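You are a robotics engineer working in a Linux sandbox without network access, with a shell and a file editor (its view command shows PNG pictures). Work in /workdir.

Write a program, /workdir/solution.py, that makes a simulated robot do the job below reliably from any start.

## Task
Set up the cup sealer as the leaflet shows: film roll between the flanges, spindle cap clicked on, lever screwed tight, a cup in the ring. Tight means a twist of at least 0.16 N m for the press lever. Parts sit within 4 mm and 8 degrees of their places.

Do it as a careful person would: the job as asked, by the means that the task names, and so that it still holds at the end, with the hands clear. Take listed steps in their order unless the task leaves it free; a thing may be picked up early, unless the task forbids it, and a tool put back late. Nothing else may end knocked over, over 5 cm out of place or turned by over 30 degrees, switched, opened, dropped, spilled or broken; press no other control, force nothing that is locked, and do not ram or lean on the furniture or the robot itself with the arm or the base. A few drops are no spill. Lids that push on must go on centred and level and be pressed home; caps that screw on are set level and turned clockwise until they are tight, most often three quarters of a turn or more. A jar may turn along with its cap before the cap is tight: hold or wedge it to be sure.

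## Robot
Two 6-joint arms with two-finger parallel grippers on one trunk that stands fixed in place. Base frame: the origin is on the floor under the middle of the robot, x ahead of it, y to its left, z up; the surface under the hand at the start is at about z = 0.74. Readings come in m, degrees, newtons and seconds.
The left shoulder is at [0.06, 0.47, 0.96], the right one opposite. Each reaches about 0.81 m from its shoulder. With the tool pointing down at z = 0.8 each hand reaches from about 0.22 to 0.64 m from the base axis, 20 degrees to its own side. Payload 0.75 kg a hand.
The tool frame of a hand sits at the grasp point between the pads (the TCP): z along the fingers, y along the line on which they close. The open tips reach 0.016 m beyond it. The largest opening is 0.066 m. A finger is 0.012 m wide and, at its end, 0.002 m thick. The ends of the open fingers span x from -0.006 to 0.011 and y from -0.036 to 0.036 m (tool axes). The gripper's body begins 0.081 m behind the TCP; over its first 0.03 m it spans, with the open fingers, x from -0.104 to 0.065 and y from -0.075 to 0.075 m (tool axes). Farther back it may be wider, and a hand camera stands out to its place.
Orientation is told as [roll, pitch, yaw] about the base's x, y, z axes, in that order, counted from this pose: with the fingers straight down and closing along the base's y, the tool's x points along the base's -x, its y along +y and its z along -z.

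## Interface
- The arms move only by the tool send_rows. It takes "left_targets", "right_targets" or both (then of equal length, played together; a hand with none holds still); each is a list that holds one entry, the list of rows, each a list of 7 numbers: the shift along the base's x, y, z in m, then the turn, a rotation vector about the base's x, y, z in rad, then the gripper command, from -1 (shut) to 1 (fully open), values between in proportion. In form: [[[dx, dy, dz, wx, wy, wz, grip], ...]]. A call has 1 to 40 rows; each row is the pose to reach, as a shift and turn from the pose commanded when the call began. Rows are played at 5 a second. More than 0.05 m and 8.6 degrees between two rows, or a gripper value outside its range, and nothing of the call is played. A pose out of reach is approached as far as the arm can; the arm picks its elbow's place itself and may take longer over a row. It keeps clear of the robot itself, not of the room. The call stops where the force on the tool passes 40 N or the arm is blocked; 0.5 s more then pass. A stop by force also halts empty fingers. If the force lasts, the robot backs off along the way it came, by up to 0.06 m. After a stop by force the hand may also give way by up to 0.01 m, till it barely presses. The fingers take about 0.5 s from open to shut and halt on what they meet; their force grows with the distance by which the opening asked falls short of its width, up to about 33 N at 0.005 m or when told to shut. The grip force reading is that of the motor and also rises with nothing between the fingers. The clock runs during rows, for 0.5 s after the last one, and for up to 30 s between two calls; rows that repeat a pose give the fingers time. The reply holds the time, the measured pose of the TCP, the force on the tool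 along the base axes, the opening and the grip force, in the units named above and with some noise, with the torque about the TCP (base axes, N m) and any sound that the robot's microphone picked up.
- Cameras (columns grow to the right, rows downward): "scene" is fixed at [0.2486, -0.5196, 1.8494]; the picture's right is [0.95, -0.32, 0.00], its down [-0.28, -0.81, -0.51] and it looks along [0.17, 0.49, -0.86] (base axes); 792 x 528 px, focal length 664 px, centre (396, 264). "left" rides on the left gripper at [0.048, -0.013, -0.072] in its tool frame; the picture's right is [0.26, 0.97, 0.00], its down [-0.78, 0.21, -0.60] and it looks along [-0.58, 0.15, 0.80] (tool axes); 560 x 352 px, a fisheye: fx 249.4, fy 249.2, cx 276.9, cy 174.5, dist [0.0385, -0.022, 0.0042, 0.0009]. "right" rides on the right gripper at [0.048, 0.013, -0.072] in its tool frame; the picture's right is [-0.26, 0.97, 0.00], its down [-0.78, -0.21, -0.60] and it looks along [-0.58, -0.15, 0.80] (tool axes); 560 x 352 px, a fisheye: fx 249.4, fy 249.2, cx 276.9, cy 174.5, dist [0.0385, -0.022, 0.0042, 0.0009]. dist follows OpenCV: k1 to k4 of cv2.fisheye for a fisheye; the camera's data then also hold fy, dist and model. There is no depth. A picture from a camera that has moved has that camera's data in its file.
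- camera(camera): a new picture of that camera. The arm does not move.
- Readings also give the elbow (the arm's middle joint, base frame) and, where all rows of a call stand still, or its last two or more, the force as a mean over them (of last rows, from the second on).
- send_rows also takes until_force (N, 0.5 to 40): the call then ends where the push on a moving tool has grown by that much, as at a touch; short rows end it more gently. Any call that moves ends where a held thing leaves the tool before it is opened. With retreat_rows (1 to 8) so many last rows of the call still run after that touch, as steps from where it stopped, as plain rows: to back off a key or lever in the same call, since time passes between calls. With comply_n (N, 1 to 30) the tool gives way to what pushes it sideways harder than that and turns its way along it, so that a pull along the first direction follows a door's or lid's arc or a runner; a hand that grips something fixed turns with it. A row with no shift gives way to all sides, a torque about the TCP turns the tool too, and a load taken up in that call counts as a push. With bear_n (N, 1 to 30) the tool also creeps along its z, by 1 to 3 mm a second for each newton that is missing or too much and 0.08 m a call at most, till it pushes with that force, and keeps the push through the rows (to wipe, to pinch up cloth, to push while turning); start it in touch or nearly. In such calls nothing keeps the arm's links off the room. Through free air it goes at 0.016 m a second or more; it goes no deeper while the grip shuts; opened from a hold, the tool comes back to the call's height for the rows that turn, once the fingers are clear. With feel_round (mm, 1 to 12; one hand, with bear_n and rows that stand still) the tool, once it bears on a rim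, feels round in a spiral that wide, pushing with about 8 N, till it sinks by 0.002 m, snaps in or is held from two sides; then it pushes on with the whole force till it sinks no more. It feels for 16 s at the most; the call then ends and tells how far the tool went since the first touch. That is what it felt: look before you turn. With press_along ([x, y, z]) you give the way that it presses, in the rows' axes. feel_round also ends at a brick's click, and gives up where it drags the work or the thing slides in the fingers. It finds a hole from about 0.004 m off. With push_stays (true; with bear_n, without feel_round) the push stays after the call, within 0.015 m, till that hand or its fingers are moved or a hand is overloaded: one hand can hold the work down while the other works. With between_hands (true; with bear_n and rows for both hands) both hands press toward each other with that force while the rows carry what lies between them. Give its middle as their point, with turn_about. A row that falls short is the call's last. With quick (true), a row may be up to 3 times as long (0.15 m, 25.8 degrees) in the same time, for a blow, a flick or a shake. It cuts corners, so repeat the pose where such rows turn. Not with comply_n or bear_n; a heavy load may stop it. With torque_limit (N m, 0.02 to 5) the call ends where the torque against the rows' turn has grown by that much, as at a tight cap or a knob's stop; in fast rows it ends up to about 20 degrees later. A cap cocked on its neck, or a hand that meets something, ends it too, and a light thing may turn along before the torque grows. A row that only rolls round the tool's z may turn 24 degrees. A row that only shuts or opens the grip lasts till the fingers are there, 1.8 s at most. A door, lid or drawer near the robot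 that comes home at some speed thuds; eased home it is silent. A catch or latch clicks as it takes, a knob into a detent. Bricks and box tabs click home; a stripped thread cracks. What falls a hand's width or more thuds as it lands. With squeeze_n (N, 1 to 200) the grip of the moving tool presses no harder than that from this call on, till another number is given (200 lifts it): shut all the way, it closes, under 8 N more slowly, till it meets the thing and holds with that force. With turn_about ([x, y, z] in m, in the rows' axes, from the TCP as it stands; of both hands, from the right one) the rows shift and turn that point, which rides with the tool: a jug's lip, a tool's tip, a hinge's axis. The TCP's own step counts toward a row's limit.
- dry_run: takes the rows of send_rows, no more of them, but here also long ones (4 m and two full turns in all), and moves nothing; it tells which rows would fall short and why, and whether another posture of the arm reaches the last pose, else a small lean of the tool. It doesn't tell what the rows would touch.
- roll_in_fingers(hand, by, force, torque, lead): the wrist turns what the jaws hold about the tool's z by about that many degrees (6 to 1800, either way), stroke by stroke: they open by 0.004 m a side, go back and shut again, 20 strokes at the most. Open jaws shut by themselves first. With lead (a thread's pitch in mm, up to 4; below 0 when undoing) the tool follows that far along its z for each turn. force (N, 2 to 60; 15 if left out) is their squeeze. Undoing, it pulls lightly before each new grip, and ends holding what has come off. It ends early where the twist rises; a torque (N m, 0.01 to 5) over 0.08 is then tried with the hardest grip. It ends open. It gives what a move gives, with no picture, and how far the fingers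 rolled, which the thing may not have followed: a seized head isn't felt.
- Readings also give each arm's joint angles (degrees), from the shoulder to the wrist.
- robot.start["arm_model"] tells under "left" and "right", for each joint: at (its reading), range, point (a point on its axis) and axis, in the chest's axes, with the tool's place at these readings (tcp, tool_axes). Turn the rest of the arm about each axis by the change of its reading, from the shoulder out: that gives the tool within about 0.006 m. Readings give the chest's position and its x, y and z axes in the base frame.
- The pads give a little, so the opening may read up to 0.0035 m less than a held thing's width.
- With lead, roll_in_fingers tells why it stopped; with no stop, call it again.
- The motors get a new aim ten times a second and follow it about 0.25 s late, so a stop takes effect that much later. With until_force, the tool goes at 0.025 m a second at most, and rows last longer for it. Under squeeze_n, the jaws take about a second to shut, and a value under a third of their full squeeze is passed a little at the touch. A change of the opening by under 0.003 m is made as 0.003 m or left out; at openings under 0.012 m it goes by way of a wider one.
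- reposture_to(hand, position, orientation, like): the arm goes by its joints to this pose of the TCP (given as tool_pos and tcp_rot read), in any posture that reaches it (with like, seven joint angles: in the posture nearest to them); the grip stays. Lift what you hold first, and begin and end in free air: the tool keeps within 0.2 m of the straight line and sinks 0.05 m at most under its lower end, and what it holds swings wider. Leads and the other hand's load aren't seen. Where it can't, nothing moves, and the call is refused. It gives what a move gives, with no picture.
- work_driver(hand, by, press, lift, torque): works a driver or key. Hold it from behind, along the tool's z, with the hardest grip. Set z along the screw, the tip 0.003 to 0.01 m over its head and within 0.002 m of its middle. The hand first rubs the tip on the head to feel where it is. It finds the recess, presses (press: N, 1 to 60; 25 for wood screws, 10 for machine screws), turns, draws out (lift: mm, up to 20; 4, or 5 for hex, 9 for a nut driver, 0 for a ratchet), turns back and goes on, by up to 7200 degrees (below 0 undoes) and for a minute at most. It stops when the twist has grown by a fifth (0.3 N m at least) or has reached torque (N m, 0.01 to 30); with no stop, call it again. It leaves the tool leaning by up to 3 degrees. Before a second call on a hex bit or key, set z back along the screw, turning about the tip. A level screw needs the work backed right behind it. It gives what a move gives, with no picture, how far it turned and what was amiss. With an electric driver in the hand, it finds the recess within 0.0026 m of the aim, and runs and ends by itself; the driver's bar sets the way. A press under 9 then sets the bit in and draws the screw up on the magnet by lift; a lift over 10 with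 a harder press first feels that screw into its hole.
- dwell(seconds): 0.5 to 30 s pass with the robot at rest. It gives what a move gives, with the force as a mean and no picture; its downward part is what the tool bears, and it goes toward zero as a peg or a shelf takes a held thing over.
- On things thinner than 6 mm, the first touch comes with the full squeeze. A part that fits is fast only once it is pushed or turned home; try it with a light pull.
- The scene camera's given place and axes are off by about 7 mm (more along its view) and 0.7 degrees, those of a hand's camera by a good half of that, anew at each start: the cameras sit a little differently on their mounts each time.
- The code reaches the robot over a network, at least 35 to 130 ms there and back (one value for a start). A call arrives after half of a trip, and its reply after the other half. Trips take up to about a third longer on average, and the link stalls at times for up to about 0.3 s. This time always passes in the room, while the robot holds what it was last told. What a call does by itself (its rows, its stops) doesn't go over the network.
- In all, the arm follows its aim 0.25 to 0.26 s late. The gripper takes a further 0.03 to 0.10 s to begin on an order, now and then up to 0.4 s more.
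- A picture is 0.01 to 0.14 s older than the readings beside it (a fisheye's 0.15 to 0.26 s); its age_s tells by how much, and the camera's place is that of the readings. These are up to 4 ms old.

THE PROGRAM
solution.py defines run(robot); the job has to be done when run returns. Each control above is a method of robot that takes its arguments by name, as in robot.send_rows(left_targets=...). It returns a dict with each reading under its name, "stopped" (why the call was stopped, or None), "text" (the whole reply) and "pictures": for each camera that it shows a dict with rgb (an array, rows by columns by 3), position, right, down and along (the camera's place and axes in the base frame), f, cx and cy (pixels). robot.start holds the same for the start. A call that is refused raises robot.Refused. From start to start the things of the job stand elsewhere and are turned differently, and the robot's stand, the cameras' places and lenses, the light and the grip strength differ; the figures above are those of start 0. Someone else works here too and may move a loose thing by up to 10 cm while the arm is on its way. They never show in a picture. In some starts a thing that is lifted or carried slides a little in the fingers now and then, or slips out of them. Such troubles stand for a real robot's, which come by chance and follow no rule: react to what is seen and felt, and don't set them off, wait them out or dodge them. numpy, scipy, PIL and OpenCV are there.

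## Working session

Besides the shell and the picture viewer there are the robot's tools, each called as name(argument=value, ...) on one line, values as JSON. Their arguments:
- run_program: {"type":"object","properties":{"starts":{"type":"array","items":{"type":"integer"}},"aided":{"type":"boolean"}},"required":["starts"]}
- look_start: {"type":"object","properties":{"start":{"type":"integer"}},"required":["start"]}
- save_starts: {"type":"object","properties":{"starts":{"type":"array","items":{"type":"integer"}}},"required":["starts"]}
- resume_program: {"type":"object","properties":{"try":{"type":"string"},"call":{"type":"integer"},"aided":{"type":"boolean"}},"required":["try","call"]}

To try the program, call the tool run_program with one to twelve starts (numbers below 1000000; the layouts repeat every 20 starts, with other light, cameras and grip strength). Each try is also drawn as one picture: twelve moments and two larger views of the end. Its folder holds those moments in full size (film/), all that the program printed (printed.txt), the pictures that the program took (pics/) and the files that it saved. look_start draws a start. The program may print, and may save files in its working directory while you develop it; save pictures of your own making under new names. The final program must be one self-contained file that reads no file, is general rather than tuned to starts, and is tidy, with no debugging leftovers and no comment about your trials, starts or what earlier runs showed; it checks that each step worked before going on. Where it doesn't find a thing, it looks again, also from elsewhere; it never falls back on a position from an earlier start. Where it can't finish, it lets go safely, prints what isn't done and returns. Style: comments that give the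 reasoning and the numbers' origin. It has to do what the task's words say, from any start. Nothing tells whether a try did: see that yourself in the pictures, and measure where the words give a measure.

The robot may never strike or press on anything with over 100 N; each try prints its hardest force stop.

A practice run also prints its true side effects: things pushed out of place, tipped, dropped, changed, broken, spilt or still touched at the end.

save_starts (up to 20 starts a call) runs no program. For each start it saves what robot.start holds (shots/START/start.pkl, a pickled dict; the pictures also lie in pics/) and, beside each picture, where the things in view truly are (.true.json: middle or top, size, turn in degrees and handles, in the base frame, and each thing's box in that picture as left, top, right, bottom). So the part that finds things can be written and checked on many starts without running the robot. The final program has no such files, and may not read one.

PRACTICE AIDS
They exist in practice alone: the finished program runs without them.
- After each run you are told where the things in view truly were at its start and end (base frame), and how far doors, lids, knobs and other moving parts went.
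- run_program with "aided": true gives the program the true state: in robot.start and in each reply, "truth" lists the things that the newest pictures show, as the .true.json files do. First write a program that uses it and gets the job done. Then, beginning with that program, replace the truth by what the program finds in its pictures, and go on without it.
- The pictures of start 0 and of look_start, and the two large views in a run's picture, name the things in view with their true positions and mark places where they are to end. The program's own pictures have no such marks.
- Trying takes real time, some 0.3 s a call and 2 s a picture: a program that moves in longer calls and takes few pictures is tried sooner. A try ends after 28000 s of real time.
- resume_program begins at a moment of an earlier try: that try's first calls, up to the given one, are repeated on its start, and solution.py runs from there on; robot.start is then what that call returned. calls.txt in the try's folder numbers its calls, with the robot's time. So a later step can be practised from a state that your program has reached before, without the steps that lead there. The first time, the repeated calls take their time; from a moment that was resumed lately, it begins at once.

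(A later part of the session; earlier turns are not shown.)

```bash
cd /workdir && cat src/dbg.py; cat src/j_parts.py src/k_kit.py
```

```text
# ---- development hooks
import pickle, traceback, time, resource
WALL={}; T0=time.time()
def usage(): return 'wall %.0f cpu %.0f rss %.0f MB '%(time.time()-T0,time.process_time(),resource.getrusage(0).ru_maxrss/1024)+' '.join('%s %.0f'%kv for kv in WALL.items())
from PIL import Image, ImageDraw
np.set_printoptions(precision=1, suppress=True, linewidth=200)
class DBG:
    c=0
    def skip(): DBG.c+=1; return DBG.c%3!=1
    n=0; robot=None; t=0; bench=None; log=open('log.txt','w')
def say(*a): print('%6.1f'%DBG.t,*a,file=DBG.log,flush=True)
def dump(fit,label):
    ims=[]
    for o,sure in fit.found:
        v=o.view; im=cv2.resize(v.rgb,None,fx=1.5,fy=1.5,interpolation=cv2.INTER_CUBIC).copy()
        for p,s in zip(o.pixels,sure):
            q=(p+.5)*1.5-.5; cv2.circle(im,(int(q[0]*16),int(q[1]*16)),11,(0,255,0) if s>.5 else (255,0,255),-1,cv2.LINE_AA,4)
        f=getattr(v,'fit',None)
        if f is not None and f is not fit:
            for o2,sure2 in f.found:
                for p in o2.pixels:
                    q=(p+.5)*1.5-.5; cv2.circle(im,(int(q[0]*16),int(q[1]*16)),8,(0,200,255),-1,cv2.LINE_AA,4)
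        ims.append(im[::-1,::-1])
    if ims:
        DBG.n+=1; I=Image.fromarray(np.concatenate(ims,axis=1)); ImageDraw.Draw(I).text((3,3),'%d %s'%(DBG.n,label),fill=(255,255,0)); I.save('f%03d.jpg'%DBG.n,quality=88)
    return DBG.n
_track=track; DBG.on=False
def track(views,shape,*a,**k):
    f=_track(views,shape,*a,**k)
    if DBG.on and shape is not SEALER:
        import sys
        fr=sys._getframe(1); fr=fr.f_back if fr.f_code.co_name.startswith('<') else fr; who=fr.f_code.co_name+'<'+fr.f_back.f_code.co_name
        if 'find' not in who and 'adopt' not in who and not (who.startswith('check_hold') and k.get('x',1) and DBG.skip()): say('  fit f%03d'%dump(f,who),who,'share %.2f agree %.2f (%s) z'%(f.share,f.agreement,' '.join('%.2f/%.0f'%(a/max(b,1),b) for a,b in zip(f.supports,f.sizes))),f.x,'sealer',' '.join('-' if getattr(v,'fit',None) is None else '%.2f/%.0f'%(v.fit.share,v.fit.support) for v in views))
    return f
_note=Hand.note
def note(self,r):
    _note(self,r); DBG.t=r['time']
    extra=[l for l in r['text'].split('\n') if l and not l.startswith(('time','left','right','chest','stops so far'))]
    if extra and DBG.on and self.side=='left': say('  TEXT',' | '.join(extra)[:300])
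Hand.note=note
def wrapm(cls,name,after):
    f=getattr(cls,name)
    def g(self,*a,**k):
        r=f(self,*a,**k)
        if DBG.on: after(self,r,*a,**k)
        return r
    setattr(cls,name,g)
def err(h,T): return (h.tool[:3,3]-T[:3,3])*1000
wrapm(Hand,'line',lambda h,r,T,*a,**k: say('  line',h.side[0],'err',err(h,T),'F',h.force,'q',(h.q/DEG).round()))
wrapm(Hand,'settle',lambda h,r,T,*a,**k: say('  settle',err(h,T)))
wrapm(Hand,'wiggle',lambda h,r,T,p,w,rad,F: say('  wiggle',rad,F,err(h,T),'F',h.force))
wrapm(Hand,'travel',lambda h,r,q,*a,**k: say('  travel',h.side[0],(q/DEG).round(),'err',(h.q-q)/DEG))
wrapm(Hand,'set_grip',lambda h,r,*a,**k: say('  grip %.1f force %.1f'%(h.opening*1000,h.reply[h.side+'_finger_force'])))
wrapm(Guide,'enter',lambda g,r: say(' enter',r,'depth %.1f'%((g.seat.mouth-g.short)*1000)))
wrapm(Guide,'slide',lambda g,r,end,*a: say(' slide to %.1f: short %.1f'%(end*1000,g.short*1000)))
_cg=choose_grip
def choose_grip(hands,part,seat):
    r=_cg(hands,part,seat)
    if r[1] and __import__('sys')._getframe(1).f_code.co_name=='pick': say('choose',part.name,'%.2f'%r[0],r[1].side,part.grips.index(r[2]),'p',r[3][:3,3]*1000,'z',r[3][:3,2])
    return r
_cho=choose_handover
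def choose_handover(giver,seat):
    r=_cho(giver,seat)
    if r[2]: say('handover',giver.held.name,'%.2f'%r[0],'from',giver.side,'at',r[1][:3,3]*1000,r[1][:3,2],'family',giver.held.grips.index(r[2]),'p',r[3][:3,3]*1000,'z',r[3][:3,2])
    return r
_cs=choose_slide
def choose_slide(hands,part,short):
    r=_cs(hands,part,short)
    if r[2]: say('slide',part.name,'%.2f'%r[0],'to %.0f'%(r[1]*1000),r[2].side,part.grips.index(r[3]),'p',r[4][:3,3]*1000,'z',r[4][:3,2])
    return r

class Counter:
    def __init__(s,r,n=0): s.r=r; s.n=n; s.start=r.start; s.Refused=r.Refused
    def __getattr__(s,k):
        f=getattr(s.r,k)
        def g(**a):
            s.n+=1; t=time.time(); r=f(**a); WALL[k]=WALL.get(k,0)+time.time()-t; return r
        return g
def snap(b,name):
    H={h.side:dict(mount=h.mount,wood=h.wood,command=h.command,grip=h.grip,held=h.held and h.held.name,fr=vars(h.friction),missed=h.missed,reply={k:v for k,v in h.reply.items() if k!='pictures'}) for h in b.hands}
    st=dict(n=b.robot.n,cal=vars(b.calibration),H=H,parts={p.name:(p.pose,p.in_hand) for p in b.parts+[b.block]},more={p.name:(p.origin,p.fastened) for p in b.parts},things={k:(vars(s),T) for k,(s,T) in b.room.things.items()})
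    pickle.dump(st,open('%s.pkl'%name.replace(' ','_'),'wb')); say('SNAP',name,'call',b.robot.n,usage())
def restore(robot,path):
    import glob
    st=pickle.load(open(glob.glob('/workdir/runs/'+path+'.pkl')[0],'rb'))
    b=Job.__new__(Job); b.robot=Counter(robot,st['n']); b.robot.start=dict(st['H']['left']['reply'],pictures=pickle.load(open('/workdir/shots/0/start.pkl','rb'))['pictures']); b.room=Room(); b.calibration=Calibration(); vars(b.calibration).update(st['cal'])
    b.parts,b.block=make_parts(),make_block(); P={p.name:p for p in b.parts+[b.block]}
    for k,(pose_,ih) in st['parts'].items(): P[k].pose,P[k].in_hand=pose_,ih
    for k,(o,f) in st.get('more',{}).items(): P[k].origin,P[k].fastened=o,f
    for k,(v,T) in st['things'].items():
        s=Shape.__new__(Shape); vars(s).update(v); b.room.things[k]=({'sealer':SEALER,'leaflet':LEAFLET,'furniture':FURNITURE}.get(k) or (P[k].shape if k in P else s),T)
    b.hands=[Hand(b.robot,side,b.room,b.calibration) for side in ('right','left')]
    for h,o in (b.hands,b.hands[::-1]):
        d=st['H'][h.side]; h.other=o; h.mount,h.wood,h.command,h.grip=d['mount'],d['wood'],d['command'],d['grip']; h.held=P.get(d['held']); vars(h.friction).update(d["fr"]); h.missed=d.get("missed",[]); h.announce()
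    DBG.on=True; b.P=P; b.whim=0
    return b
def fresh(robot):
    b=Job(Counter(robot)); b.survey(); DBG.on=True; snap(b,'survey'); b.P={p.name:p for p in b.parts}; return b
wrapm(Poke,'__init__',lambda k,r,h,part,short: say('poke',part.name,h.side,'merit %.2f rating %.2f short %.0f end %.0f'%(k.merit,k.rating,short*1000,k.end*1000),k.path[0][:3,2],k.path[-1][:3,2]))

wrapm(Job,'measure',lambda b,r,h,p,*a: say('MEASURE',p.name,'short %.1f aside %.1f tilt %.1f'%tuple(np.array(b.miss(p))/(MM,MM,DEG))))
wrapm(Hand,'torque',lambda h,r,c: say('  torque %.2f'%r))
wrapm(Guide,'catch_thread',lambda g,r: say(' thread caught',r,'short %.1f'%(g.short*1000)))
_cst=choose_stroke
def choose_stroke(hands,part):
    r=_cst(hands,part); say('stroke %.0f'%(r[0]/DEG),r[1].side,'p',r[2][:3,3]*1000,'z',r[2][:3,2]); return r
_print=print
def print(*a,**k):
    if "file" in k: _print(*a,**k)
    if 'file' not in k: say('PRINT',*a, '|', '<'.join(f.name for f in traceback.extract_tb(__import__('sys').exc_info()[2])[::-1]))
_install=Job.install
def install(b,p):
    DBG.on=True; snap(b,p.name); say('=====',p.name); _install(b,p)
Job.install=install
_init=Bench.__init__
Bench.__init__=lambda b,robot: _init(b,robot if isinstance(robot,Counter) else Counter(robot))
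def rest_from(b,names):
    try:
        for n in names: b.install(b.P[n])
        snap(b,'end')
    except Trouble as t: print('FAILED',t)
    b.clear_away()

wrapm(Room,'route',lambda room,r,side,a,b,balls,m: m<0.024 and say('  ROUTE margin',m,r and len(r)))
wrapm(Guide,'tuck',lambda g,r,s: say(' tuck',err(g.hand,g.tool(s))))

_ch=Job.check_hold
def check_hold(b,hand,views):
    if len(views)>1:
        DBG.k=getattr(DBG,'k',0)+1
        vs=[dict(vars(v),source=None,maps={},colours=None,usable=np.packbits(v.usable),rgb=cv2.imencode('.png',v.rgb)[1],blockers={k:(vars(s),T) for k,(s,T) in v.blockers.items()},fit=None,
                 move=hand.tool@inv(b.calibration.tool(hand.side,v.read[hand.side]))) for v in views]
    before=hand.held.in_hand; r=_ch(b,hand,views)
    d=hand.held.in_hand@inv(before); say('  HOLD',r,'turn',rot_vector(d[:3,:3])/DEG,'shift',d[:3,3]*1000)
    if len(views)>1: pickle.dump(dict(views=vs,tool=hand.tool,before=before,after=hand.held.in_hand,name=hand.held.name),open('hold%02d.pkl'%DBG.k,'wb'))
    return r
Job.check_hold=check_hold

for _n in ('find_near','find_anywhere','find_in_seat','find_on_sealer'):
    wrapm(Bench,_n,lambda b,r,p,_n=_n: say('FIND',_n,p.name,r,*((p.middle*1000,p.pose[:3,2]*100) if r else ())))
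_adopt=Bench.adopt
def adopt(b,part,views,places):
    seen=[]; f0=part.fit; part.fit=lambda *a: (seen.append(f0(*a)),seen[-1])[1]
    r=_adopt(b,part,views,places); del part.fit
    if seen:
        f=max(seen,key=lambda f:f.agreement*(f.support>30)); say('  adopt f%03d'%dump(f,'adopt'),len(seen),'best agree %.2f share %.2f colour %.2f support %.0f'%(f.agreement,f.share,f.colour,f.support),apply(f.pose,part.centre)*1000)
    return r
Bench.adopt=adopt
_find=Finder.find
def find(s,part,others,fallen):
    f=_find(s,part,others,fallen)
    if fallen and f: say('  finder f%03d'%dump(f,'finder'),'share %.2f colour %.2f score %.2f'%(f.share,f.colour,f.score))
    return f
Finder.find=find
# ---------------------------------------------------------------- the parts and how they are found

# Colours as ranges of log green, log red/green and log blue/green, each less that of the table's wood in the
# same camera, which takes out the exposure and the colour cast.
COLOURS = {
    "orange": ((-1.6, 0.35, -1.8), (0.3, 1.0, -0.15)),
    "red": ((-1.8, 0.45, -0.1), (0.0, 1.6, 0.45)),
    "blue": ((-1.3, -0.9, 0.42), (0.3, -0.25, 1.2)),
    "teal": ((-0.5, -0.8, 0.0), (0.8, -0.22, 0.35)),
    "film": ((-0.1, -0.8, 0.05), (1.5, -0.06, 0.35)),
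    "grey": ((-0.65, -0.2, 0.09), (1.5, -0.06, 0.36)),
    "black": ((-4.0, -0.28, 0.08), (-0.45, -0.01, 0.5)),
    "brown": ((-0.9, 0.06, -0.45), (0.3, 0.3, -0.06)),
    "wood": ((-1.5, -0.05, -0.45), (0.5, 0.3, 0.08)),
}
BITS = {name: 1 << k for k, name in enumerate(COLOURS)}


def tones(view):
    r, g, b = cv2.split(np.log(cv2.GaussianBlur(view.rgb.astype(np.float32), (0, 0), 0.7) + 6))
    return cv2.merge([g, r - g, b - g])


def wood_tone(views):
    """The table's tone in the views of one camera."""
    points = grid(np.arange(0.27, 0.8, 0.02), np.arange(-0.55, 0.6, 0.02), [TABLE + MM])
    samples = []
    for view in views:
        pixels, seen = view.sees(points, margin=0)
        samples.append(view.lookup(tones(view), pixels[seen]))
    return np.median(np.concatenate(samples), axis=0)


def colour_bits(view):
    """For each pixel, a bit for each of the colours."""
    if view.colours is None:
        relative = tones(view) - view.wood.astype(np.float32)
        view.colours = sum((cv2.inRange(relative, *COLOURS[name]) > 0) * np.uint16(bit) for name, bit in BITS.items())
    return view.colours


def round_about(radius, z, count=12):
    a = np.arange(count) * 2 * math.pi / count
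    return np.c_[radius * np.cos(a), radius * np.sin(a), np.full(count, z)]


def on_axis(low, high, count=10):
    return np.c_[np.zeros((count, 2)), np.linspace(low, high, count)]


def lying(height, rise=0.0):
    """A round part on its side with its z along the table's x, rising by an angle."""
    return pose(rot_y((90 - rise) * DEG), (0, 0, height * MM))


def standing(height=0.0, upside_down=False):
    return pose(rot_x(math.pi * upside_down), (0, 0, height * MM))


class Part:
    """A thing to be found: its shape, where it has which colour, the ways in which it comes lying on the table or on
    its rest, and further ways in which it can lie after a fall."""

    def __init__(self, name, shape, paint, lies, falls=(), rest=None, is_round=True, glints=False):
        self.name, self.shape, self.lies, self.falls, self.is_round, self.glints = name, shape, lies, list(falls), is_round, glints
        self.paint = {colour: np.array(points, float) * MM for colour, points in paint.items()}
        self.rest = rest  # length, width and height of the wooden rest on which it comes
        self.centre = np.mean(shape.bounds, axis=0)
        self.buttons, self.spread = (), 0.0  # where a fingertip may push it home, and the hand's opening for that
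        self.seat = self.entry = self.grips = self.weight = self.fastening = None
        self.ends_alike = self.hollow = self.flat = self.fastened = False
        self.pose = self.origin = self.in_hand = None  # where it is, where it was picked up, and its pose in the tool's frame

    def goes(self, seat, weight, *grips):
        self.seat, self.entry, self.weight, self.grips = seat, self.entry or seat, weight, grips
        return self

    def on_rest(self, T):
        """Whether the part, at this pose, lies at the height of its rest."""
        return self.rest is not None and abs(T[2, 3] - TABLE - self.lies[0][2, 3]) < 5 * MM and abs(T[2, 2]) < 0.3

    def its_rest(self):
        """The rest under the part as (shape, pose)."""
        length, width, height = self.rest
        return (Shape().box((-length / 2, length / 2), (-width / 2, width / 2), (0, height), edges=False),
                on_table(*self.middle[:2], math.atan2(self.pose[1, 2], self.pose[0, 2])))

    @property
    def middle(self):
        return apply(self.pose, self.centre)

    def spins(self, lie, step):
        """The turns on the table that make a difference to a way of lying."""
        return np.arange(0, 360, 360 if self.is_round and abs(lie[2, 2]) > 0.99 else step) * DEG

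    def reversed(self, T):
        return turned(T, math.pi * T[:3, 0], apply(T, self.centre))

    def mouth_evidence(self, views, T):
        """Above 0 if the views show a hollow part's mouth where this pose has it, below 0 if it's at the other end.
        The middle of the mouth has under half of its rim's brightness, that of the closed end about as much."""
        evidence = 0.0
        for view in views:
            for sign, end in ((1, T), (-1, self.reversed(T))):
                face = end @ shift((0, 0, 2 * self.centre[2]))
                middle, rim = (view.lookup(view.rgb, pixels[seen]).mean(1) for radius in (6, 14.5)
                               for pixels, seen in [view.sees(apply(face, round_about(radius, 0, 24) * MM), (self.name,))])
                if unit(view.pose[:3, 3] - face[:3, 3]) @ face[:3, 2] > 0.5 and min(len(middle), len(rim)) > 12:
                    evidence += sign * np.clip(math.log(0.7 * (np.median(rim) + 2) / (np.median(middle) + 2)), -0.4, 0.4)
        return evidence

    def colour_share(self, views, T):
        """How much of the part's first colour shows where it would be at this pose."""
        colour, points = next(iter(self.paint.items()))
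        hits = np.concatenate([view.lookup(colour_bits(view), pixels[seen]) & BITS[colour] > 0
                               for view in views for pixels, seen in [view.sees(apply(T, points), (self.name,))]])
        return (hits.sum() + 0.5) / (len(hits) + 1)
< truncated lines 273-290 >
...r:
    """Searches views for parts. Their colours, laid on level planes and averaged over the views, propose places;
    a fit of the edges decides."""

    STEP, RISE = 0.004, 0.008

    def __init__(self, views, low=(0.2, -0.72), high=(0.9, 0.72)):
        self.views, self.layers = views, {}
        self.xs, self.ys = (np.arange(a, b, self.STEP) for a, b in zip(low, high))
        self.open = [self._open(view) for view in views]

    @staticmethod
    def _open(view):
        """Where a view shows the table, or what stands on it, rather than the sealer or the leaflet."""
        pixels = grid(np.arange(1, view.height, 4), np.arange(1, view.width, 4))[:, ::-1]
        rays = view.rays(pixels) @ view.pose[:3, :3].T
        points = view.pose[:3, 3] + rays * ((TABLE + MM - view.pose[2, 3]) / np.minimum(rays[:, 2:], -0.05))
        loose = [name for name in view.blockers if name not in ("sealer", "leaflet", "furniture")]
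        seen = view.sees(points, loose, 0)[1] & (rays[:, 2] < -0.05)
        seen = cv2.erode(seen.reshape(-1, len(range(1, view.width, 4))).astype(np.uint8), np.ones((3, 3), np.uint8))
        return cv2.resize(seen, (view.width, view.height), interpolation=cv2.INTER_NEAREST) > 0

    def layer(self, level, colour):
        """For each point of a level plane, the share of the views that show this colour there."""
        if level not in self.layers:
            points = grid(self.xs, self.ys, [TABLE + level * self.RISE]).reshape(len(self.xs), -1, 3)
            votes, total = np.zeros((len(BITS), *points.shape[:2]), np.float32), 0.3
            for view, is_open in zip(self.views, self.open):
                local = apply(inv(view.pose), points).astype(np.float32)
                pixels = view.project(local)
                weight = cv2.remap(is_open.view(np.uint8), pixels, None, cv2.INTER_NEAREST) * (local[..., 2] > 0)
                weight = weight * (0.35 / np.linalg.norm(local, axis=2))  # near views count more
                bits, total = cv2.remap(colour_bits(view), pixels, None, cv2.INTER_NEAREST), total + weight
                for vote, bit in zip(votes, BITS.values()):
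                    vote += weight * (bits & bit > 0)
            self.layers[level] = dict(zip(BITS, (255 * votes / total).astype(np.uint8)))
        return np.pad(self.layers[level][colour] / np.float32(255), 60)

    def proposals(self, part, lies, count):
        """The poses at which the part's colours are there and end where the part ends, the best first."""
        found, size, layer = [], (len(self.xs), len(self.ys)), functools.cache(self.layer)
        for lie in lies:
            terms, plane = [], grid(*[np.arange(-0.22, 0.22, 0.005)] * 2, [0])
            gap = np.min([part.shape.distance(apply(inv(lie), plane + (0, 0, z))) for z in np.arange(0, 0.21, 0.008)], axis=0)
            rim = plane[(gap > 0.007) & (gap < 0.012)]
            for (colour, points), weight in zip(part.paint.items(), (1,) if len(part.paint) == 1 else (0.7, 0.3)):
                points = apply(lie, points)
                halo = rim[cKDTree(points[:, :2]).query(rim[:, :2])[0] < 0.05] + (0, 0, points[:, 2].mean())
                halo = halo[::len(halo) // 24 + 1]
                terms += [(colour, points, weight / len(points)), (colour, halo, -0.5 * weight / len(halo)),
                          ("wood", halo, 0.3 * weight / len(halo))]
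            spins = part.spins(lie, 6)
            scores = np.zeros((len(spins), *size), np.float32)
            for score, spin in zip(scores, spins):
                for colour, points, weight in terms:
                    for x, y, z in points @ rot_z(spin).T:
                        i, j = 60 + int(round(x / self.STEP)), 60 + int(round(y / self.STEP))
                        score += weight * layer(round(z / self.RISE), colour)[i:i + size[0], j:j + size[1]]
            for _ in range(count):
                k, i, j = np.unravel_index(scores.argmax(), scores.shape)
                found.append((float(scores[k, i, j]), on_table(self.xs[i], self.ys[j], spins[k]) @ lie))
                similar = np.abs(wrap(spins - spins[k])) < 35 * DEG
                scores[similar, max(i - 5, 0):i + 6, max(j - 5, 0):j + 6] = -1
        return sorted(found, key=lambda item: -item[0])[:count + 2 * len(lies)]

    def best_views(self, part, T, count=4):
        sizes = [Outline(view, part.shape, T, (part.name,)).weights.sum() for view in self.views]
        return [self.views[k] for k in np.argsort(sizes)[::-1][:count]]

    def find(self, part, others, fallen):
        """The best fit of the part that doesn't lie inside one of the other parts, or None."""
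        fits = []
        for score, T in self.proposals(part, part.lies + part.falls * fallen, 10):
            if score > max([0.3] + [(0.7 if fallen else 0.8) * fit.score for fit in fits]):
                fit = part.fit(self.best_views(part, T), T, 4 * MM, 4 * DEG, 2 * MM, (4 if fallen else 1.5) * DEG)
                # From above, heights are hard to tell; a part that has never been lifted likely lies as it came.
                likely = part.origin is None and any(abs(T[2, 3] - TABLE - lie[2, 3]) < MM for lie in part.lies)
                fit.score, fit.rating = score, fit.share + 0.3 * fit.colour + 0.3 * score + 0.1 * likely
                points = apply(fit.pose, np.concatenate(list(part.paint.values())))
                apart_from_others = all(np.mean(o.shape.distance(apply(inv(o.pose), points)) < 3 * MM) < 0.3 for o in others)
                if fit.believable and fit.colour > 0.5 and apart_from_others:
                    fits.append(fit)
        return max(fits, key=lambda f: f.rating, default=None)
# ---------------------------------------------------------------- how each part is held and where it belongs

STAND_OFF, LIFT, RUN_UP = 0.06, 0.06, 0.025  # back from a grip, up from the table, and before a seat's mouth


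class Grips:
    """Tool poses in a part's frame that all meet the same width. Each option is (the point between the pads that
    lies `reach` short of the fingertips, the way the fingers point, the line on which they close, reach, cost)."""

    def __init__(self, width, opening, options, in_bore=False, squeeze=FULL_SQUEEZE):
        self.width, self.opening, self.in_bore, self.squeeze = width * MM, opening * MM, in_bore, squeeze
        middle = 3.5 * MM * in_bore  # a fingertip's middle is that far beside the TCP, which matters only where it's snug
        self.poses = np.array([frame(along, side * np.array(across, float), np.array(point) * MM) @ shift((-middle, 0, reach * MM - TIP))
                               for point, along, across, reach, _ in options for side in (-1, 1)])
        self.costs = np.repeat([option[-1] for option in options], 2)


def leaning(way, toward, degrees):
    return math.cos(degrees * DEG) * np.array(way) + math.sin(degrees * DEG) * np.array(toward)


def across_axis(width, opening, heights, leans, reaches, squeeze=FULL_SQUEEZE):
    """Grips across a round part's axis. heights and reaches map to their costs; a lean is toward the part's z."""
    return Grips(width, opening, [((0, 0, z), leaning(-EX, EZ, lean), EY, reach, heights[z] + reaches[reach] + 0.001 * abs(lean))
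                                  for z in heights for lean in leans for reach in reaches], squeeze=squeeze)


class Seat:
    """A part's place in the sealer's frame and the way it goes in. Distances count back from the place: at `mouth`
    the part meets what takes it, and from `safe` on it stays there when let go. `nose` is the point of the part
    that goes in first. The run-up is reached from `aside`. `others` are (place, worth) that will do as well.
    A screw is safe only after a clockwise `turn`. A `railed` place lies between two rails. On a long way the part
    has so much `play` to each side."""

    def __init__(self, place, way, mouth, safe=0.0, nose=(0, 0, 0), aside=(0, 0, 0), others=(), turn=0, railed=False, play=0):
        self.place, self.way, self.mouth, self.safe, self.turn = place, np.array(way, float), mouth * MM, safe * MM, turn
        self.nose, self.aside, self.railed, self.play = np.array(nose) * MM, np.array(aside) * MM, railed, play * MM
        self.places, self.worths = zip((place, 2.0), *others)

    def short_by(self, distance, variant=0):
        return shift(-self.way * distance) @ self.places[variant]

    def approach(self, variant):
        """The places through which the part goes until it is safe."""
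        run = [self.short_by(d, variant) for d in np.linspace(self.mouth + RUN_UP, self.safe, 4)]
        turns = [run[-1] @ pose(rot_z(-a * DEG)) for a in range(20, self.turn + 1, 20)]
        return np.array([shift(self.aside) @ run[0]] * bool(self.aside.any()) + run + turns)


def on_spindle(y, nose, outward=False, safe=None, slant=0):
    """A seat on the spindle for a part whose origin comes to y and whose leading face lies `nose` beyond that."""
    place = frame(-EY if outward else EY, EZ, np.array([SPINDLE_X, y, SPINDLE_Z]) * MM)
    mouth = y + nose - SPINDLE_TIP
    others = [(turned(place, EZ * slant * DEG, apply(place, EZ * nose * MM)), 0.8)] if slant else []
    return Seat(place, EY, mouth, 0 if safe is None else mouth - safe, (0, 0, nose), others=others, play=1.3)


def in_forks(fork, height, either_way, aside):
    place = frame(EY, EZ, np.array([fork[0], 0, fork[1] + height]) * MM)
    return Seat(place, -EZ, 15, aside=aside, others=[(place @ pose(rot_y(math.pi)), 2.0)] * either_way)


def upright(x, z):
    return shift(np.array([x, 0, z]) * MM)


def make_parts():
    """The parts in the leaflet's order. Grips that cost 0.5 and more are those for a part that has fallen."""
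    def flange(name, seat):
        part = Part(name, FLANGE, {"orange": np.r_[round_about(34, 2, 16), round_about(15, 13, 6)]},
                    [lying(47.7, -2)], [standing(), standing(20, True)], rest=(44, 120, 26))
        by_rim = Grips(4, 26, [((r, 0, 2), leaning(-EX, EY, lean), EZ, 10, 0.015 * (r - 31))
                               for r in (31, 34, 37, 40) for lean in range(-75, 76, 15)])
        through_bore = Grips(33, 44, [((27.7, 0, 2), leaning(EZ, EY, lean), EX, 6, 0.5 + 0.006 * abs(lean)) for lean in range(-45, 46, 15)], True)
        return part.goes(seat, 0.4, by_rim, across_axis(37, 54, {14: 0}, range(-70, -19, 10), {5: 0.1, 8: 0}), through_bore)

    def rod(width):
        return across_axis(width, width + 14, {0: 0, -25: 0.1, 25: 0.1, -58: 0.35, 58: 0.35}, range(-45, 46, 15),
                           {3: 0.4, 5: 0.2, 9: 0})

    roll = Part("film roll", ROLL, {"film": np.r_[on_axis(-58, 58) + (0, 16, 0), on_axis(-58, 58) - (0, 16, 0)],
                                    "teal": on_axis(-15, 25, 4)}, [lying(36)], [lying(28.5), standing(65)], rest=(100, 56, 12))
    cap = Part("cap", CAP, {"black": np.r_[round_about(10, 6, 6), round_about(10, 20, 6)]}, [lying(28)], [lying(18.5), standing()],
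               rest=(40, 44, 12))
    roller = Part("roller", ROLLER, {"grey": on_axis(-85, 85, 16)}, [lying(26)], [lying(8)], rest=(90, 34, 20), glints=True)
    winder = Part("winder", WINDER, {"blue": np.r_[on_axis(-72, 72, 12), round_about(8, -100, 6)]}, [lying(26)], [lying(11, -2.3)],
                  rest=(90, 34, 20))
    pan = Part("pan", PAN, {"grey": np.r_[grid((-38, -13, 13, 38), (-42, -14, 14, 42), [5]), grid([-51], (-16, 0, 16), [31])]},
               [standing()], is_round=False)
    ring = Part("ring", RING, {"grey": round_about(50.5, 20, 24)}, [standing()], [standing(20, True)])
    cup = Part("cup", CUP, {"grey": np.r_[round_about(46, 104, 16), on_axis(5, 95, 5), round_about(25, 50, 8)]},
               [standing()], [lying(27.8, 10.9), standing(104.5, True)])
    lever = Part("lever", LEVER, {"red": on_axis(135, 192, 6), "grey": on_axis(52, 120, 6)}, [lying(7, 3), standing(4)], glints=True)
    cap.buttons, cap.spread = np.zeros((1, 3)), 0.0
    pan.buttons, pan.spread = np.array([(-52.5, -19, 26), (-52.5, 0, 23.5), (-52.5, 19, 26)]) * MM, OPEN
    # The pan is set down between the rails as far in as the tray lets the hand go; at 160 mm it barely stands on the base.
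    # It is kept just above the base, as it would tip over the base's edge if its tab were pressed down.
    pan.entry = Seat(upright(-130, 14), -EZ, 8, aside=(-20, 0, 12), railed=True,
                     others=[(upright(-140, 14), 1.5), (upright(-150, 14), 0.9), (upright(-159, 14), 0.5)])
    # The lever's stud of 15 mm drops 6 mm into the boss before its thread begins.
    lever.entry = Seat(upright(BOSS_X, BOSS_TOP - 7.5), -EZ, 6, turn=40)
    roll.ends_alike = cap.ends_alike = cap.hollow = ring.flat = True
    cap.fastening, lever.fastening = "click", "thread"
    return [
        flange("inner flange", on_spindle(SPINDLE_ROOT - 20, 20, safe=23, slant=6)),
        roll.goes(on_spindle(SPINDLE_ROOT - 85, 65, safe=90), 1.5,
                  across_axis(57.5, 66, {0: 0, -15: 0.1, 15: 0.1, -30: 0.25, 30: 0.25}, range(-50, 51, 10), {14: 0})),
        flange("outer flange", on_spindle(SPINDLE_ROOT - 150, 0, True, safe=24)),
        cap.goes(on_spindle(SPINDLE_ROOT - 196.4, 26.4), 0.2, across_axis(37, 56, {12: 0}, range(10, 71, 10), {7: 0.1, 11: 0}),
                 across_axis(37, 56, {15: 0.5}, range(-75, 1, 15), {7: 0.1, 11: 0})),
        roller.goes(in_forks(LOW_FORK, 5.7, True, (-30, 0, 10)), 1.0, rod(15)),
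        winder.goes(in_forks(TOP_FORK, 4.6, False, (0, 0, 0)), 0.5, rod(16)),
        pan.goes(Seat(upright(RAIL_BACK - 48.5, 13.3), EX, 95, 55), 0.7,
                 Grips(49, 66, [((-51, 0, 26), leaning(-EZ, EX, lean), EY, 6, 0) for lean in range(-40, 61, 5)]),
                 Grips(2.6, 22, [(point, leaning(-EZ, np.cross(EZ, across), lean), across, 6, 0.25) for lean in range(-45, 46, 15)
                                 for point, across in (((-51, 0, 26), EX), ((45, 0, 12), EX), ((0, -48, 12), EY), ((0, 48, 12), EY))])),
        ring.goes(Seat(upright(HOLE_X, TRAY_TOP - 6.3), -EZ, 8), 0.6,
                  Grips(11, 30, [((50.5, 0, 17), leaning(-EZ, EY, lean), EX, 5, 0.003 * abs(lean)) for lean in range(-45, 46, 15)]),
                  Grips(4.5, 24, [((47.3, 0, 2), leaning(EZ, EY, lean), EX, 4, 0.5) for lean in range(-30, 31, 15)])),
        cup.goes(Seat(upright(HOLE_X, TRAY_TOP + 14.2 - 102), -EZ, 102, 12), 0.1,
                 Grips(4, 24, [((46, 0, 102), leaning(-EZ, EY, lean), EX, 7, 0.003 * abs(lean)) for lean in range(-45, 46, 15)]),
                 across_axis(58, 66, {5: 0.5}, range(30, 91, 15), {5: 0}, squeeze=2)),  # across, its thin wall cracks
        lever.goes(Seat(upright(BOSS_X, BOSS_TOP - 16.5), -EZ, 15, 9), 1.2,
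                   across_axis(29.4, 50, {142: 0, 158: 0.1, 174: 0.2}, range(-60, 1, 10), {7: 0.15, 11: 0}),
                   across_axis(15.5, 31, {85: 0, 108: 0}, range(-60, 1, 10), {5: 0.2, 8: 0.05}))]


def make_block():
    return Part("block", BLOCK, {"brown": grid((-27, -9, 9, 27), (-27, -9, 9, 27), [48])}, [standing()], is_round=False)
```

```bash
cd /workdir && cat lg.sh sm.sh; ./lg.sh 045_start74 | sed -n 1,140p | cut -c1-220; sed -n 185,260p runs/045_start74/calls.txt | cut -c1-260
```

```text
#!/bin/bash
# lg.sh 027_start5 [pattern]: key lines of a log
grep -E "${2:-=====|PRINT|MEASURE|choose|slide |enter|poke|stroke|thread|TEXT heard|SNAP end}" /workdir/runs/$1/log.txt | cut -c1-${3:-150}
#!/bin/bash
# sm.sh 036: incidents of all starts of a run
for d in /workdir/runs/$1_start*; do echo "#### $(basename $d) $(grep -c 'PRINT done' $d/log.txt) done, $(tail -1 $d/log.txt | cut -c1-7) s, narrow routes $(grep -c ROUTE $d/log.txt)"; grep -E "PRINT [^d]|TEXT heard: [^s]|HOLD False|enter False|caught False|Traceback" $d/log.txt | sed 's/the commanded pose is now the measured one//; s/(the readings are from after the stop)//' | cut -c1-${2:-210} | head -${3:-14}; done
 108.1 ===== inner flange
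 108.1 choose inner flange 0.88 right 0 p [-36.    7.9   2. ] z [ 0.9 -0.4  0. ]
 133.7 choose inner flange 0.88 right 0 p [-31.1  19.7   2. ] z [ 0.7 -0.7  0. ]
 196.4  enter True depth 9.1
 199.0  slide to 156.0: short 158.8
 214.4 MEASURE inner flange short 160.3 aside 0.6 tilt 1.3
 214.4 slide inner flange 0.22 to 0 left 0 p [-16.1  39.7   2. ] z [ 0.6 -0.8  0. ]
 246.7 PRINT inner flange: the left arm was stopped: stopped in row 11 (left hand): the force on the tool passed its limit at 40 N (the readings are f
 300.3 MEASURE inner flange short 141.9 aside 0.3 tilt 1.3
 300.3 slide inner flange 0.83 to 0 left 0 p [40.4 21.6  2. ] z [-1.  -0.3  0. ]
 332.7  slide to 0.0: short -0.1
 345.6 MEASURE inner flange short 0.8 aside 0.5 tilt 0.5
 345.6 PRINT done: inner flange | 
 345.6 ===== film roll
 345.6 choose film roll 0.91 right 0 p [ -1.9  -0.3 -15.7] z [0.9 0.2 0.3]
 360.9 choose film roll 0.91 right 0 p [ -1.9  -0.3 -15.7] z [0.9 0.2 0.3]
 429.0  enter True depth 8.5
 434.0  slide to 66.0: short 67.0
 446.3 MEASURE film roll short 67.4 aside 0.8 tilt 0.1
 446.3 slide film roll 0.93 to 0 left 0 p [-1.5 -1.3 30.3] z [ 0.8  0.6 -0.2]
 478.5  slide to 0.0: short -0.5
 487.4 MEASURE film roll short -0.2 aside 1.4 tilt 0.9
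 487.4 PRINT done: film roll | 
 487.4 ===== outer flange
 487.4 choose outer flange 1.05 right 1 p [-5.1  0.9 20.1] z [ 0.6 -0.1 -0.8]
 504.5 choose outer flange 1.05 right 1 p [-5.1  0.9 20.1] z [ 0.6 -0.1 -0.8]
 568.0  enter True depth 10.0
 570.8  slide to 0.0: short -0.0
 584.4 MEASURE outer flange short 0.8 aside 1.2 tilt 0.4
 584.4 PRINT done: outer flange | 
 584.4 ===== cap
 584.4 choose cap 1.01 right 0 p [-8.7 -1.5 10.4] z [1.  0.2 0.2]
 591.5 choose cap 1.10 right 0 p [-4.8 -0.9 11.1] z [1.  0.2 0.2]
 657.0  enter True depth 9.5
 669.6  slide to 0.0: short -3.1
 686.3 MEASURE cap short 3.0 aside 0.5 tilt 5.5
 686.3 poke cap right merit 1.20 rating 1.20 short 3 end 0 [0.2 1.  0. ] [0.2 1.  0. ]
 686.3 poke cap left merit -9.00 rating -0.59 short 3 end 0 [ 0.4  0.9 -0.1] [ 0.4  0.9 -0.1]
 726.2   TEXT heard: thud
 730.3   TEXT heard: thud
 749.5 PRINT cap: the cap isn't seen where it was put | measure<g<finish<install
 778.6 choose cap 0.42 right 1 p [-3.5  0.6 18.5] z [ 0.7 -0.1 -0.7]
 801.5 choose cap 0.41 right 1 p [-3.5  0.6 18.5] z [ 0.7 -0.1 -0.7]
 862.1  enter True depth -1.3
 863.7  slide to 0.0: short 0.2
 869.2 choose cap 0.97 right 0 p [-4.8  0.9 11.1] z [ 1.  -0.2  0.2]
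 871.8 choose cap 1.00 right 0 p [-8.7  1.5 10.4] z [ 1.  -0.2  0.2]
 943.5  enter True depth 9.1
 956.2  slide to 0.0: short -4.7
 970.5 MEASURE cap short 2.2 aside 0.2 tilt 5.1
 970.5 poke cap right merit 1.20 rating 1.20 short 2 end 0 [0.2 1.  0. ] [0.2 1.  0. ]
 970.5 poke cap left merit -9.00 rating -0.59 short 2 end 0 [ 0.4  0.9 -0. ] [ 0.4  0.9 -0. ]
1002.9   TEXT heard: snap
1014.6 MEASURE cap short 2.0 aside 1.1 tilt 3.1
1014.6 PRINT done: cap | 
1014.6 ===== roller
1014.6 choose roller 0.60 left 0 p [-5.9  3.4 59.8] z [ 0.8 -0.5 -0.3]
1032.4 choose roller 0.26 left 0 p [-5.9  3.4 59.8] z [ 0.8 -0.5 -0.3]
1101.5  enter True depth 7.8
1103.4  slide to 0.0: short -0.9
1114.1 MEASURE roller short -0.6 aside 5.6 tilt 1.1
1114.1 PRINT done: roller | 
1114.1 ===== winder
1114.1 choose winder 0.80 left 0 p [-7.  0. 58.] z [ 1. -0.  0.]
1132.0 choose winder 0.81 left 0 p [-7.  0. 58.] z [ 1. -0.  0.]
1196.8  enter True depth 8.6
1198.8  slide to 0.0: short -1.8
1207.9 MEASURE winder short 0.3 aside 0.6 tilt 0.3
1207.9 PRINT done: winder | 
1207.9 ===== pan
1207.9 choose pan 0.57 left 0 p [-51.9   0.   36. ] z [ 0.1  0.  -1. ]
1219.2 choose pan 0.77 left 0 p [-52.7   0.   35.8] z [ 0.2  0.  -1. ]
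1292.7  slide to 36.0: short 34.9
1307.3 MEASURE pan short 34.5 aside 0.7 tilt 1.1
1307.3 poke pan right merit 1.12 rating 1.12 short 34 end 0 [ 0.5  0.2 -0.9] [ 0.7  0.3 -0.6]
1307.3 poke pan left merit 1.11 rating 1.11 short 34 end 0 [ 0.4 -0.1 -0.9] [ 0.8 -0.  -0.6]
1357.8 MEASURE pan short -0.7 aside 1.2 tilt 2.5
1357.8 PRINT done: pan | 
1357.8 ===== ring
1357.8 choose ring 1.13 left 0 p [38.7 32.5 28. ] z [ 0.  0. -1.]
1375.4 choose ring 1.12 left 0 p [38.7 32.5 28. ] z [ 0.  0. -1.]
1434.1  enter True depth 7.3
1435.6  slide to 0.0: short -0.6
1452.6 MEASURE ring short 0.8 aside 2.2 tilt 0.6
1452.6 PRINT done: ring | 
1452.6 ===== cup
1452.6 choose cup 1.12 left 0 p [-45.3   8.  111. ] z [ 0.  0. -1.]
1461.6 choose cup 1.12 left 0 p [ 29.6 -35.2 111. ] z [ 0.  0. -1.]
1520.4  enter True depth 11.6
1525.2  slide to 6.0: short 3.6
1538.3 MEASURE cup short 0.4 aside 1.6 tilt 0.4
1538.3 PRINT done: cup | 
1538.3 ===== lever
1538.3 choose lever 1.14 left 0 p [ -3.2   3.8 142. ] z [ 0.6 -0.8  0. ]
1555.3 choose lever 1.14 left 0 p [ -1.7  -4.7 142. ] z [0.3 0.9 0. ]
1622.8  enter True depth 4.9
1628.5  thread caught True short -0.3
1642.0 MEASURE lever short 7.7 aside 2.0 tilt 0.3
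1642.0 stroke 70 left p [  4.3  -0.8 144.5] z [-0.9  0.2 -0.5]
2098.8 MEASURE lever short 0.5 aside 0.6 tilt 0.2
2098.8 PRINT done: lever | 
185 572.0 s send_rows
186 573.3 s send_rows
187 576.1 s send_rows
188 576.1 s camera
189 584.4 s send_rows
190 584.4 s camera
191 591.5 s send_rows
192 591.5 s camera
193 598.3 s send_rows
194 598.3 s camera
195 600.7 s send_rows
196 602.6 s send_rows
197 602.7 s camera
198 605.7 s send_rows
199 607.0 s send_rows
200 608.4 s send_rows
201 610.3 s send_rows
202 613.5 s send_rows
203 613.5 s camera
204 622.2 s send_rows
205 622.2 s camera
206 631.2 s send_rows
207 631.9 s send_rows
208 632.0 s camera
209 641.0 s send_rows
210 641.8 s send_rows
211 641.8 s camera
212 649.7 s send_rows
213 652.7 s send_rows
214 654.0 s send_rows
215 657.0 s send_rows
216 659.0 s send_rows
217 662.5 s send_rows
218 666.1 s send_rows
219 669.6 s send_rows
220 671.0 s send_rows
221 672.4 s send_rows
222 675.1 s send_rows
223 675.2 s camera
224 684.1 s send_rows
225 686.3 s send_rows
226 686.3 s camera
227 689.9 s send_rows
228 695.9 s send_rows
229 695.9 s camera
230 699.0 s send_rows
231 701.7 s send_rows
232 703.9 s send_rows
233 707.5 s send_rows
234 711.0 s send_rows
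235 714.6 s send_rows
236 718.3 s send_rows
237 723.3 s send_rows
238 724.4 s send_rows
239 726.2 s send_rows
240 730.3 s send_rows
241 730.4 s camera
242 731.4 s reposture_to
243 736.6 s send_rows
244 736.7 s camera
245 743.6 s send_rows
246 743.6 s camera
247 749.5 s send_rows
248 749.6 s camera
249 751.6 s send_rows
250 751.7 s camera
251 760.5 s send_rows
252 762.6 s send_rows
253 762.7 s camera
254 767.3 s send_rows
255 767.4 s camera
256 772.2 s send_rows
257 772.3 s camera
258 778.6 s send_rows
259 778.7 s camera
260 801.5 s send_rows
```

```bash
cd /workdir && awk '$1>=640 && $1<=752' runs/045_start74/log.txt | cut -c1-230; ls runs/045_start74 | head -30; ls runs/045_start74/pics | sed -n 55,80p
```

```text
 641.8   travel l [ 62.  27.  55. -64.  63. -88.] err [ 0.  -0.   0.2  0.1  0.1 -0.1]
 649.7   travel l [ -0. -24.  96.  -0. 108.  -0.] err [ 0.2  0.1 -0.3 -0.1  0.2 -0.2]
 649.7   fit f081 check_hold<check_hold share 0.68 agree 0.67 (0.71/69 0.66/48 0.64/33) z [-0.1  0.4 -1.   0.2 -0.5 -0.7] sealer - 0.69/102 0.71/141
 649.7   HOLD True turn [-0.2  1.3 -1.4] shift [ 0.6 -0.6 -1.7]
 652.7   line r err [-0.4 -0.1  1.8] F [ 0.  0. -1.] q [ 48.  43.  57. -87.  38.   8.]
 654.0   settle [-0.4 -1.6  0.6]
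 657.0   line r err [ 0.6 -0.5  0.7] F [5.2 6.7 0.4] q [ 49.  46.  51. -83.  39.   3.]
 657.0  enter True depth 9.5
 659.0   line r err [ 2.2 -1.9  1.2] F [4.2 0.3 0.5] q [ 49.  48.  48. -82.  40.   1.]
 669.6  slide to 0.0: short -3.1
 671.0   grip 34.2 force 22.5
 672.4   grip 47.0 force 0.0
 675.1   line r err [ 0.9  1.1 -3.9] F [ 1.4  2.3 -0.8] q [ 53.  36.  67. -91.  41.  13.]
 686.3   travel r [ 44.  31.  51. -12.  43. 110.] err [ 0.3  0.2 -0.6 -0.5  1.   0.4]
 686.3   fit f082 fit<measure share 0.69 agree 0.68 (0.70/70 0.66/43) z [ 1.8  0.  -1.  -0.9 -2.  -0.8] sealer 0.62/45 0.74/249
 686.3 MEASURE cap short 3.0 aside 0.5 tilt 5.5
 686.3 poke cap right merit 1.20 rating 1.20 short 3 end 0 [0.2 1.  0. ] [0.2 1.  0. ]
 686.3 poke cap left merit -9.00 rating -0.59 short 3 end 0 [ 0.4  0.9 -0.1] [ 0.4  0.9 -0.1]
 689.9   grip 0.0 force 16.9
 695.9   travel r [ 18.  42.  68. 103.  62.  97.] err [-0.1 -0.1  0.1  0.2  0.  -0.1]
 695.9   fit f083 fit<close_fit share 0.73 agree 0.73 (0.71/76 0.69/47 0.80/64) z [-0.1 -0.   0.3 -0.  -0.1 -0.2] sealer 0.62/45 0.74/249 0.72/117
 699.0   line r err [-0.5 -0.1  0.1] F [-2.8 -0.2 -0.5] q [ 21.  45.  61. 102.  58. 100.]
 699.0   settle [-0.5 -0.1  0.1]
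 701.7   line r err [-0.4 -0.2  1.2] F [-3.  -1.7 -1.2] q [ 24.  50.  52. 100.  56. 105.]
 701.7   settle [-0.4 -0.2  1.2]
 724.4   grip 0.0 force 17.3
 726.2   TEXT heard: thud
 730.3   TEXT heard: thud
 730.3   line r err [ 3.5 -2.7  4.2] F [ 2.7  1.3 -1.3] q [ 18.  42.  67. 103.  62.  97.]
 736.6   travel r [ 37.  32.  48.  10.  45. 153.] err [-0.1 -0.1  0.1  0.6 -0.3 -0.5]
 736.6   fit f084 fit<measure share 0.44 agree 0.43 (0.54/58 0.32/47) z [ 1.  -0.   0.2  2.6  2.   2.3] sealer 0.72/99 0.72/228
 743.6   travel r [41. 30. 53.  0. 49. 31.] err [ 0.1  0.2 -0.2 -0.2  0.2  0.3]
 743.6   fit f085 fit<measure share 0.37 agree 0.34 (0.54/55 0.30/43 0.19/38) z [ 0.8 -0.   0.3  1.   0.9  1. ] sealer 0.72/99 0.72/228 0.70/77
 749.5   travel r [ 38.  28.  58.  -3.  42. -67.] err [-0.  -0.1  0.1  0.2 -0.1 -0.2]
 749.5   fit f086 fit<measure share 0.29 agree 0.28 (0.54/55 0.31/42 0.19/37 0.06/47) z [ 0.9 -0.   0.3  1.   0.9  1. ] sealer 0.72/99 0.72/228 0.70/77 0.72/183
 749.5 PRINT cap: the cap isn't seen where it was put | measure<g<finish<install
 751.6   travel r [ 38.  28.  57.  -3.  43. -67.] err [-0.   0.  -0.2  0.1  0.1 -0.2]
calls.txt
cap.pkl
cup.pkl
f001.jpg
f002.jpg
f003.jpg
f004.jpg
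f005.jpg
f006.jpg
f007.jpg
f008.jpg
f009.jpg
f010.jpg
f011.jpg
f012.jpg
f013.jpg
f014.jpg
f015.jpg
f016.jpg
f017.jpg
f018.jpg
f019.jpg
f020.jpg
f021.jpg
f022.jpg
f023.jpg
f024.jpg
f025.jpg
f026.jpg
f027.jpg
072_right.json
072_right.png
075_right.json
075_right.png
077_left.json
077_left.png
080_left.json
080_left.png
092_right.json
092_right.png
096_right.json
096_right.png
101_left.json
101_left.png
103_left.json
103_left.png
117_right.json
117_right.png
121_right.json
121_right.png
122_right.json
122_right.png
125_right.json
125_right.png
129_left.json
129_left.png
```

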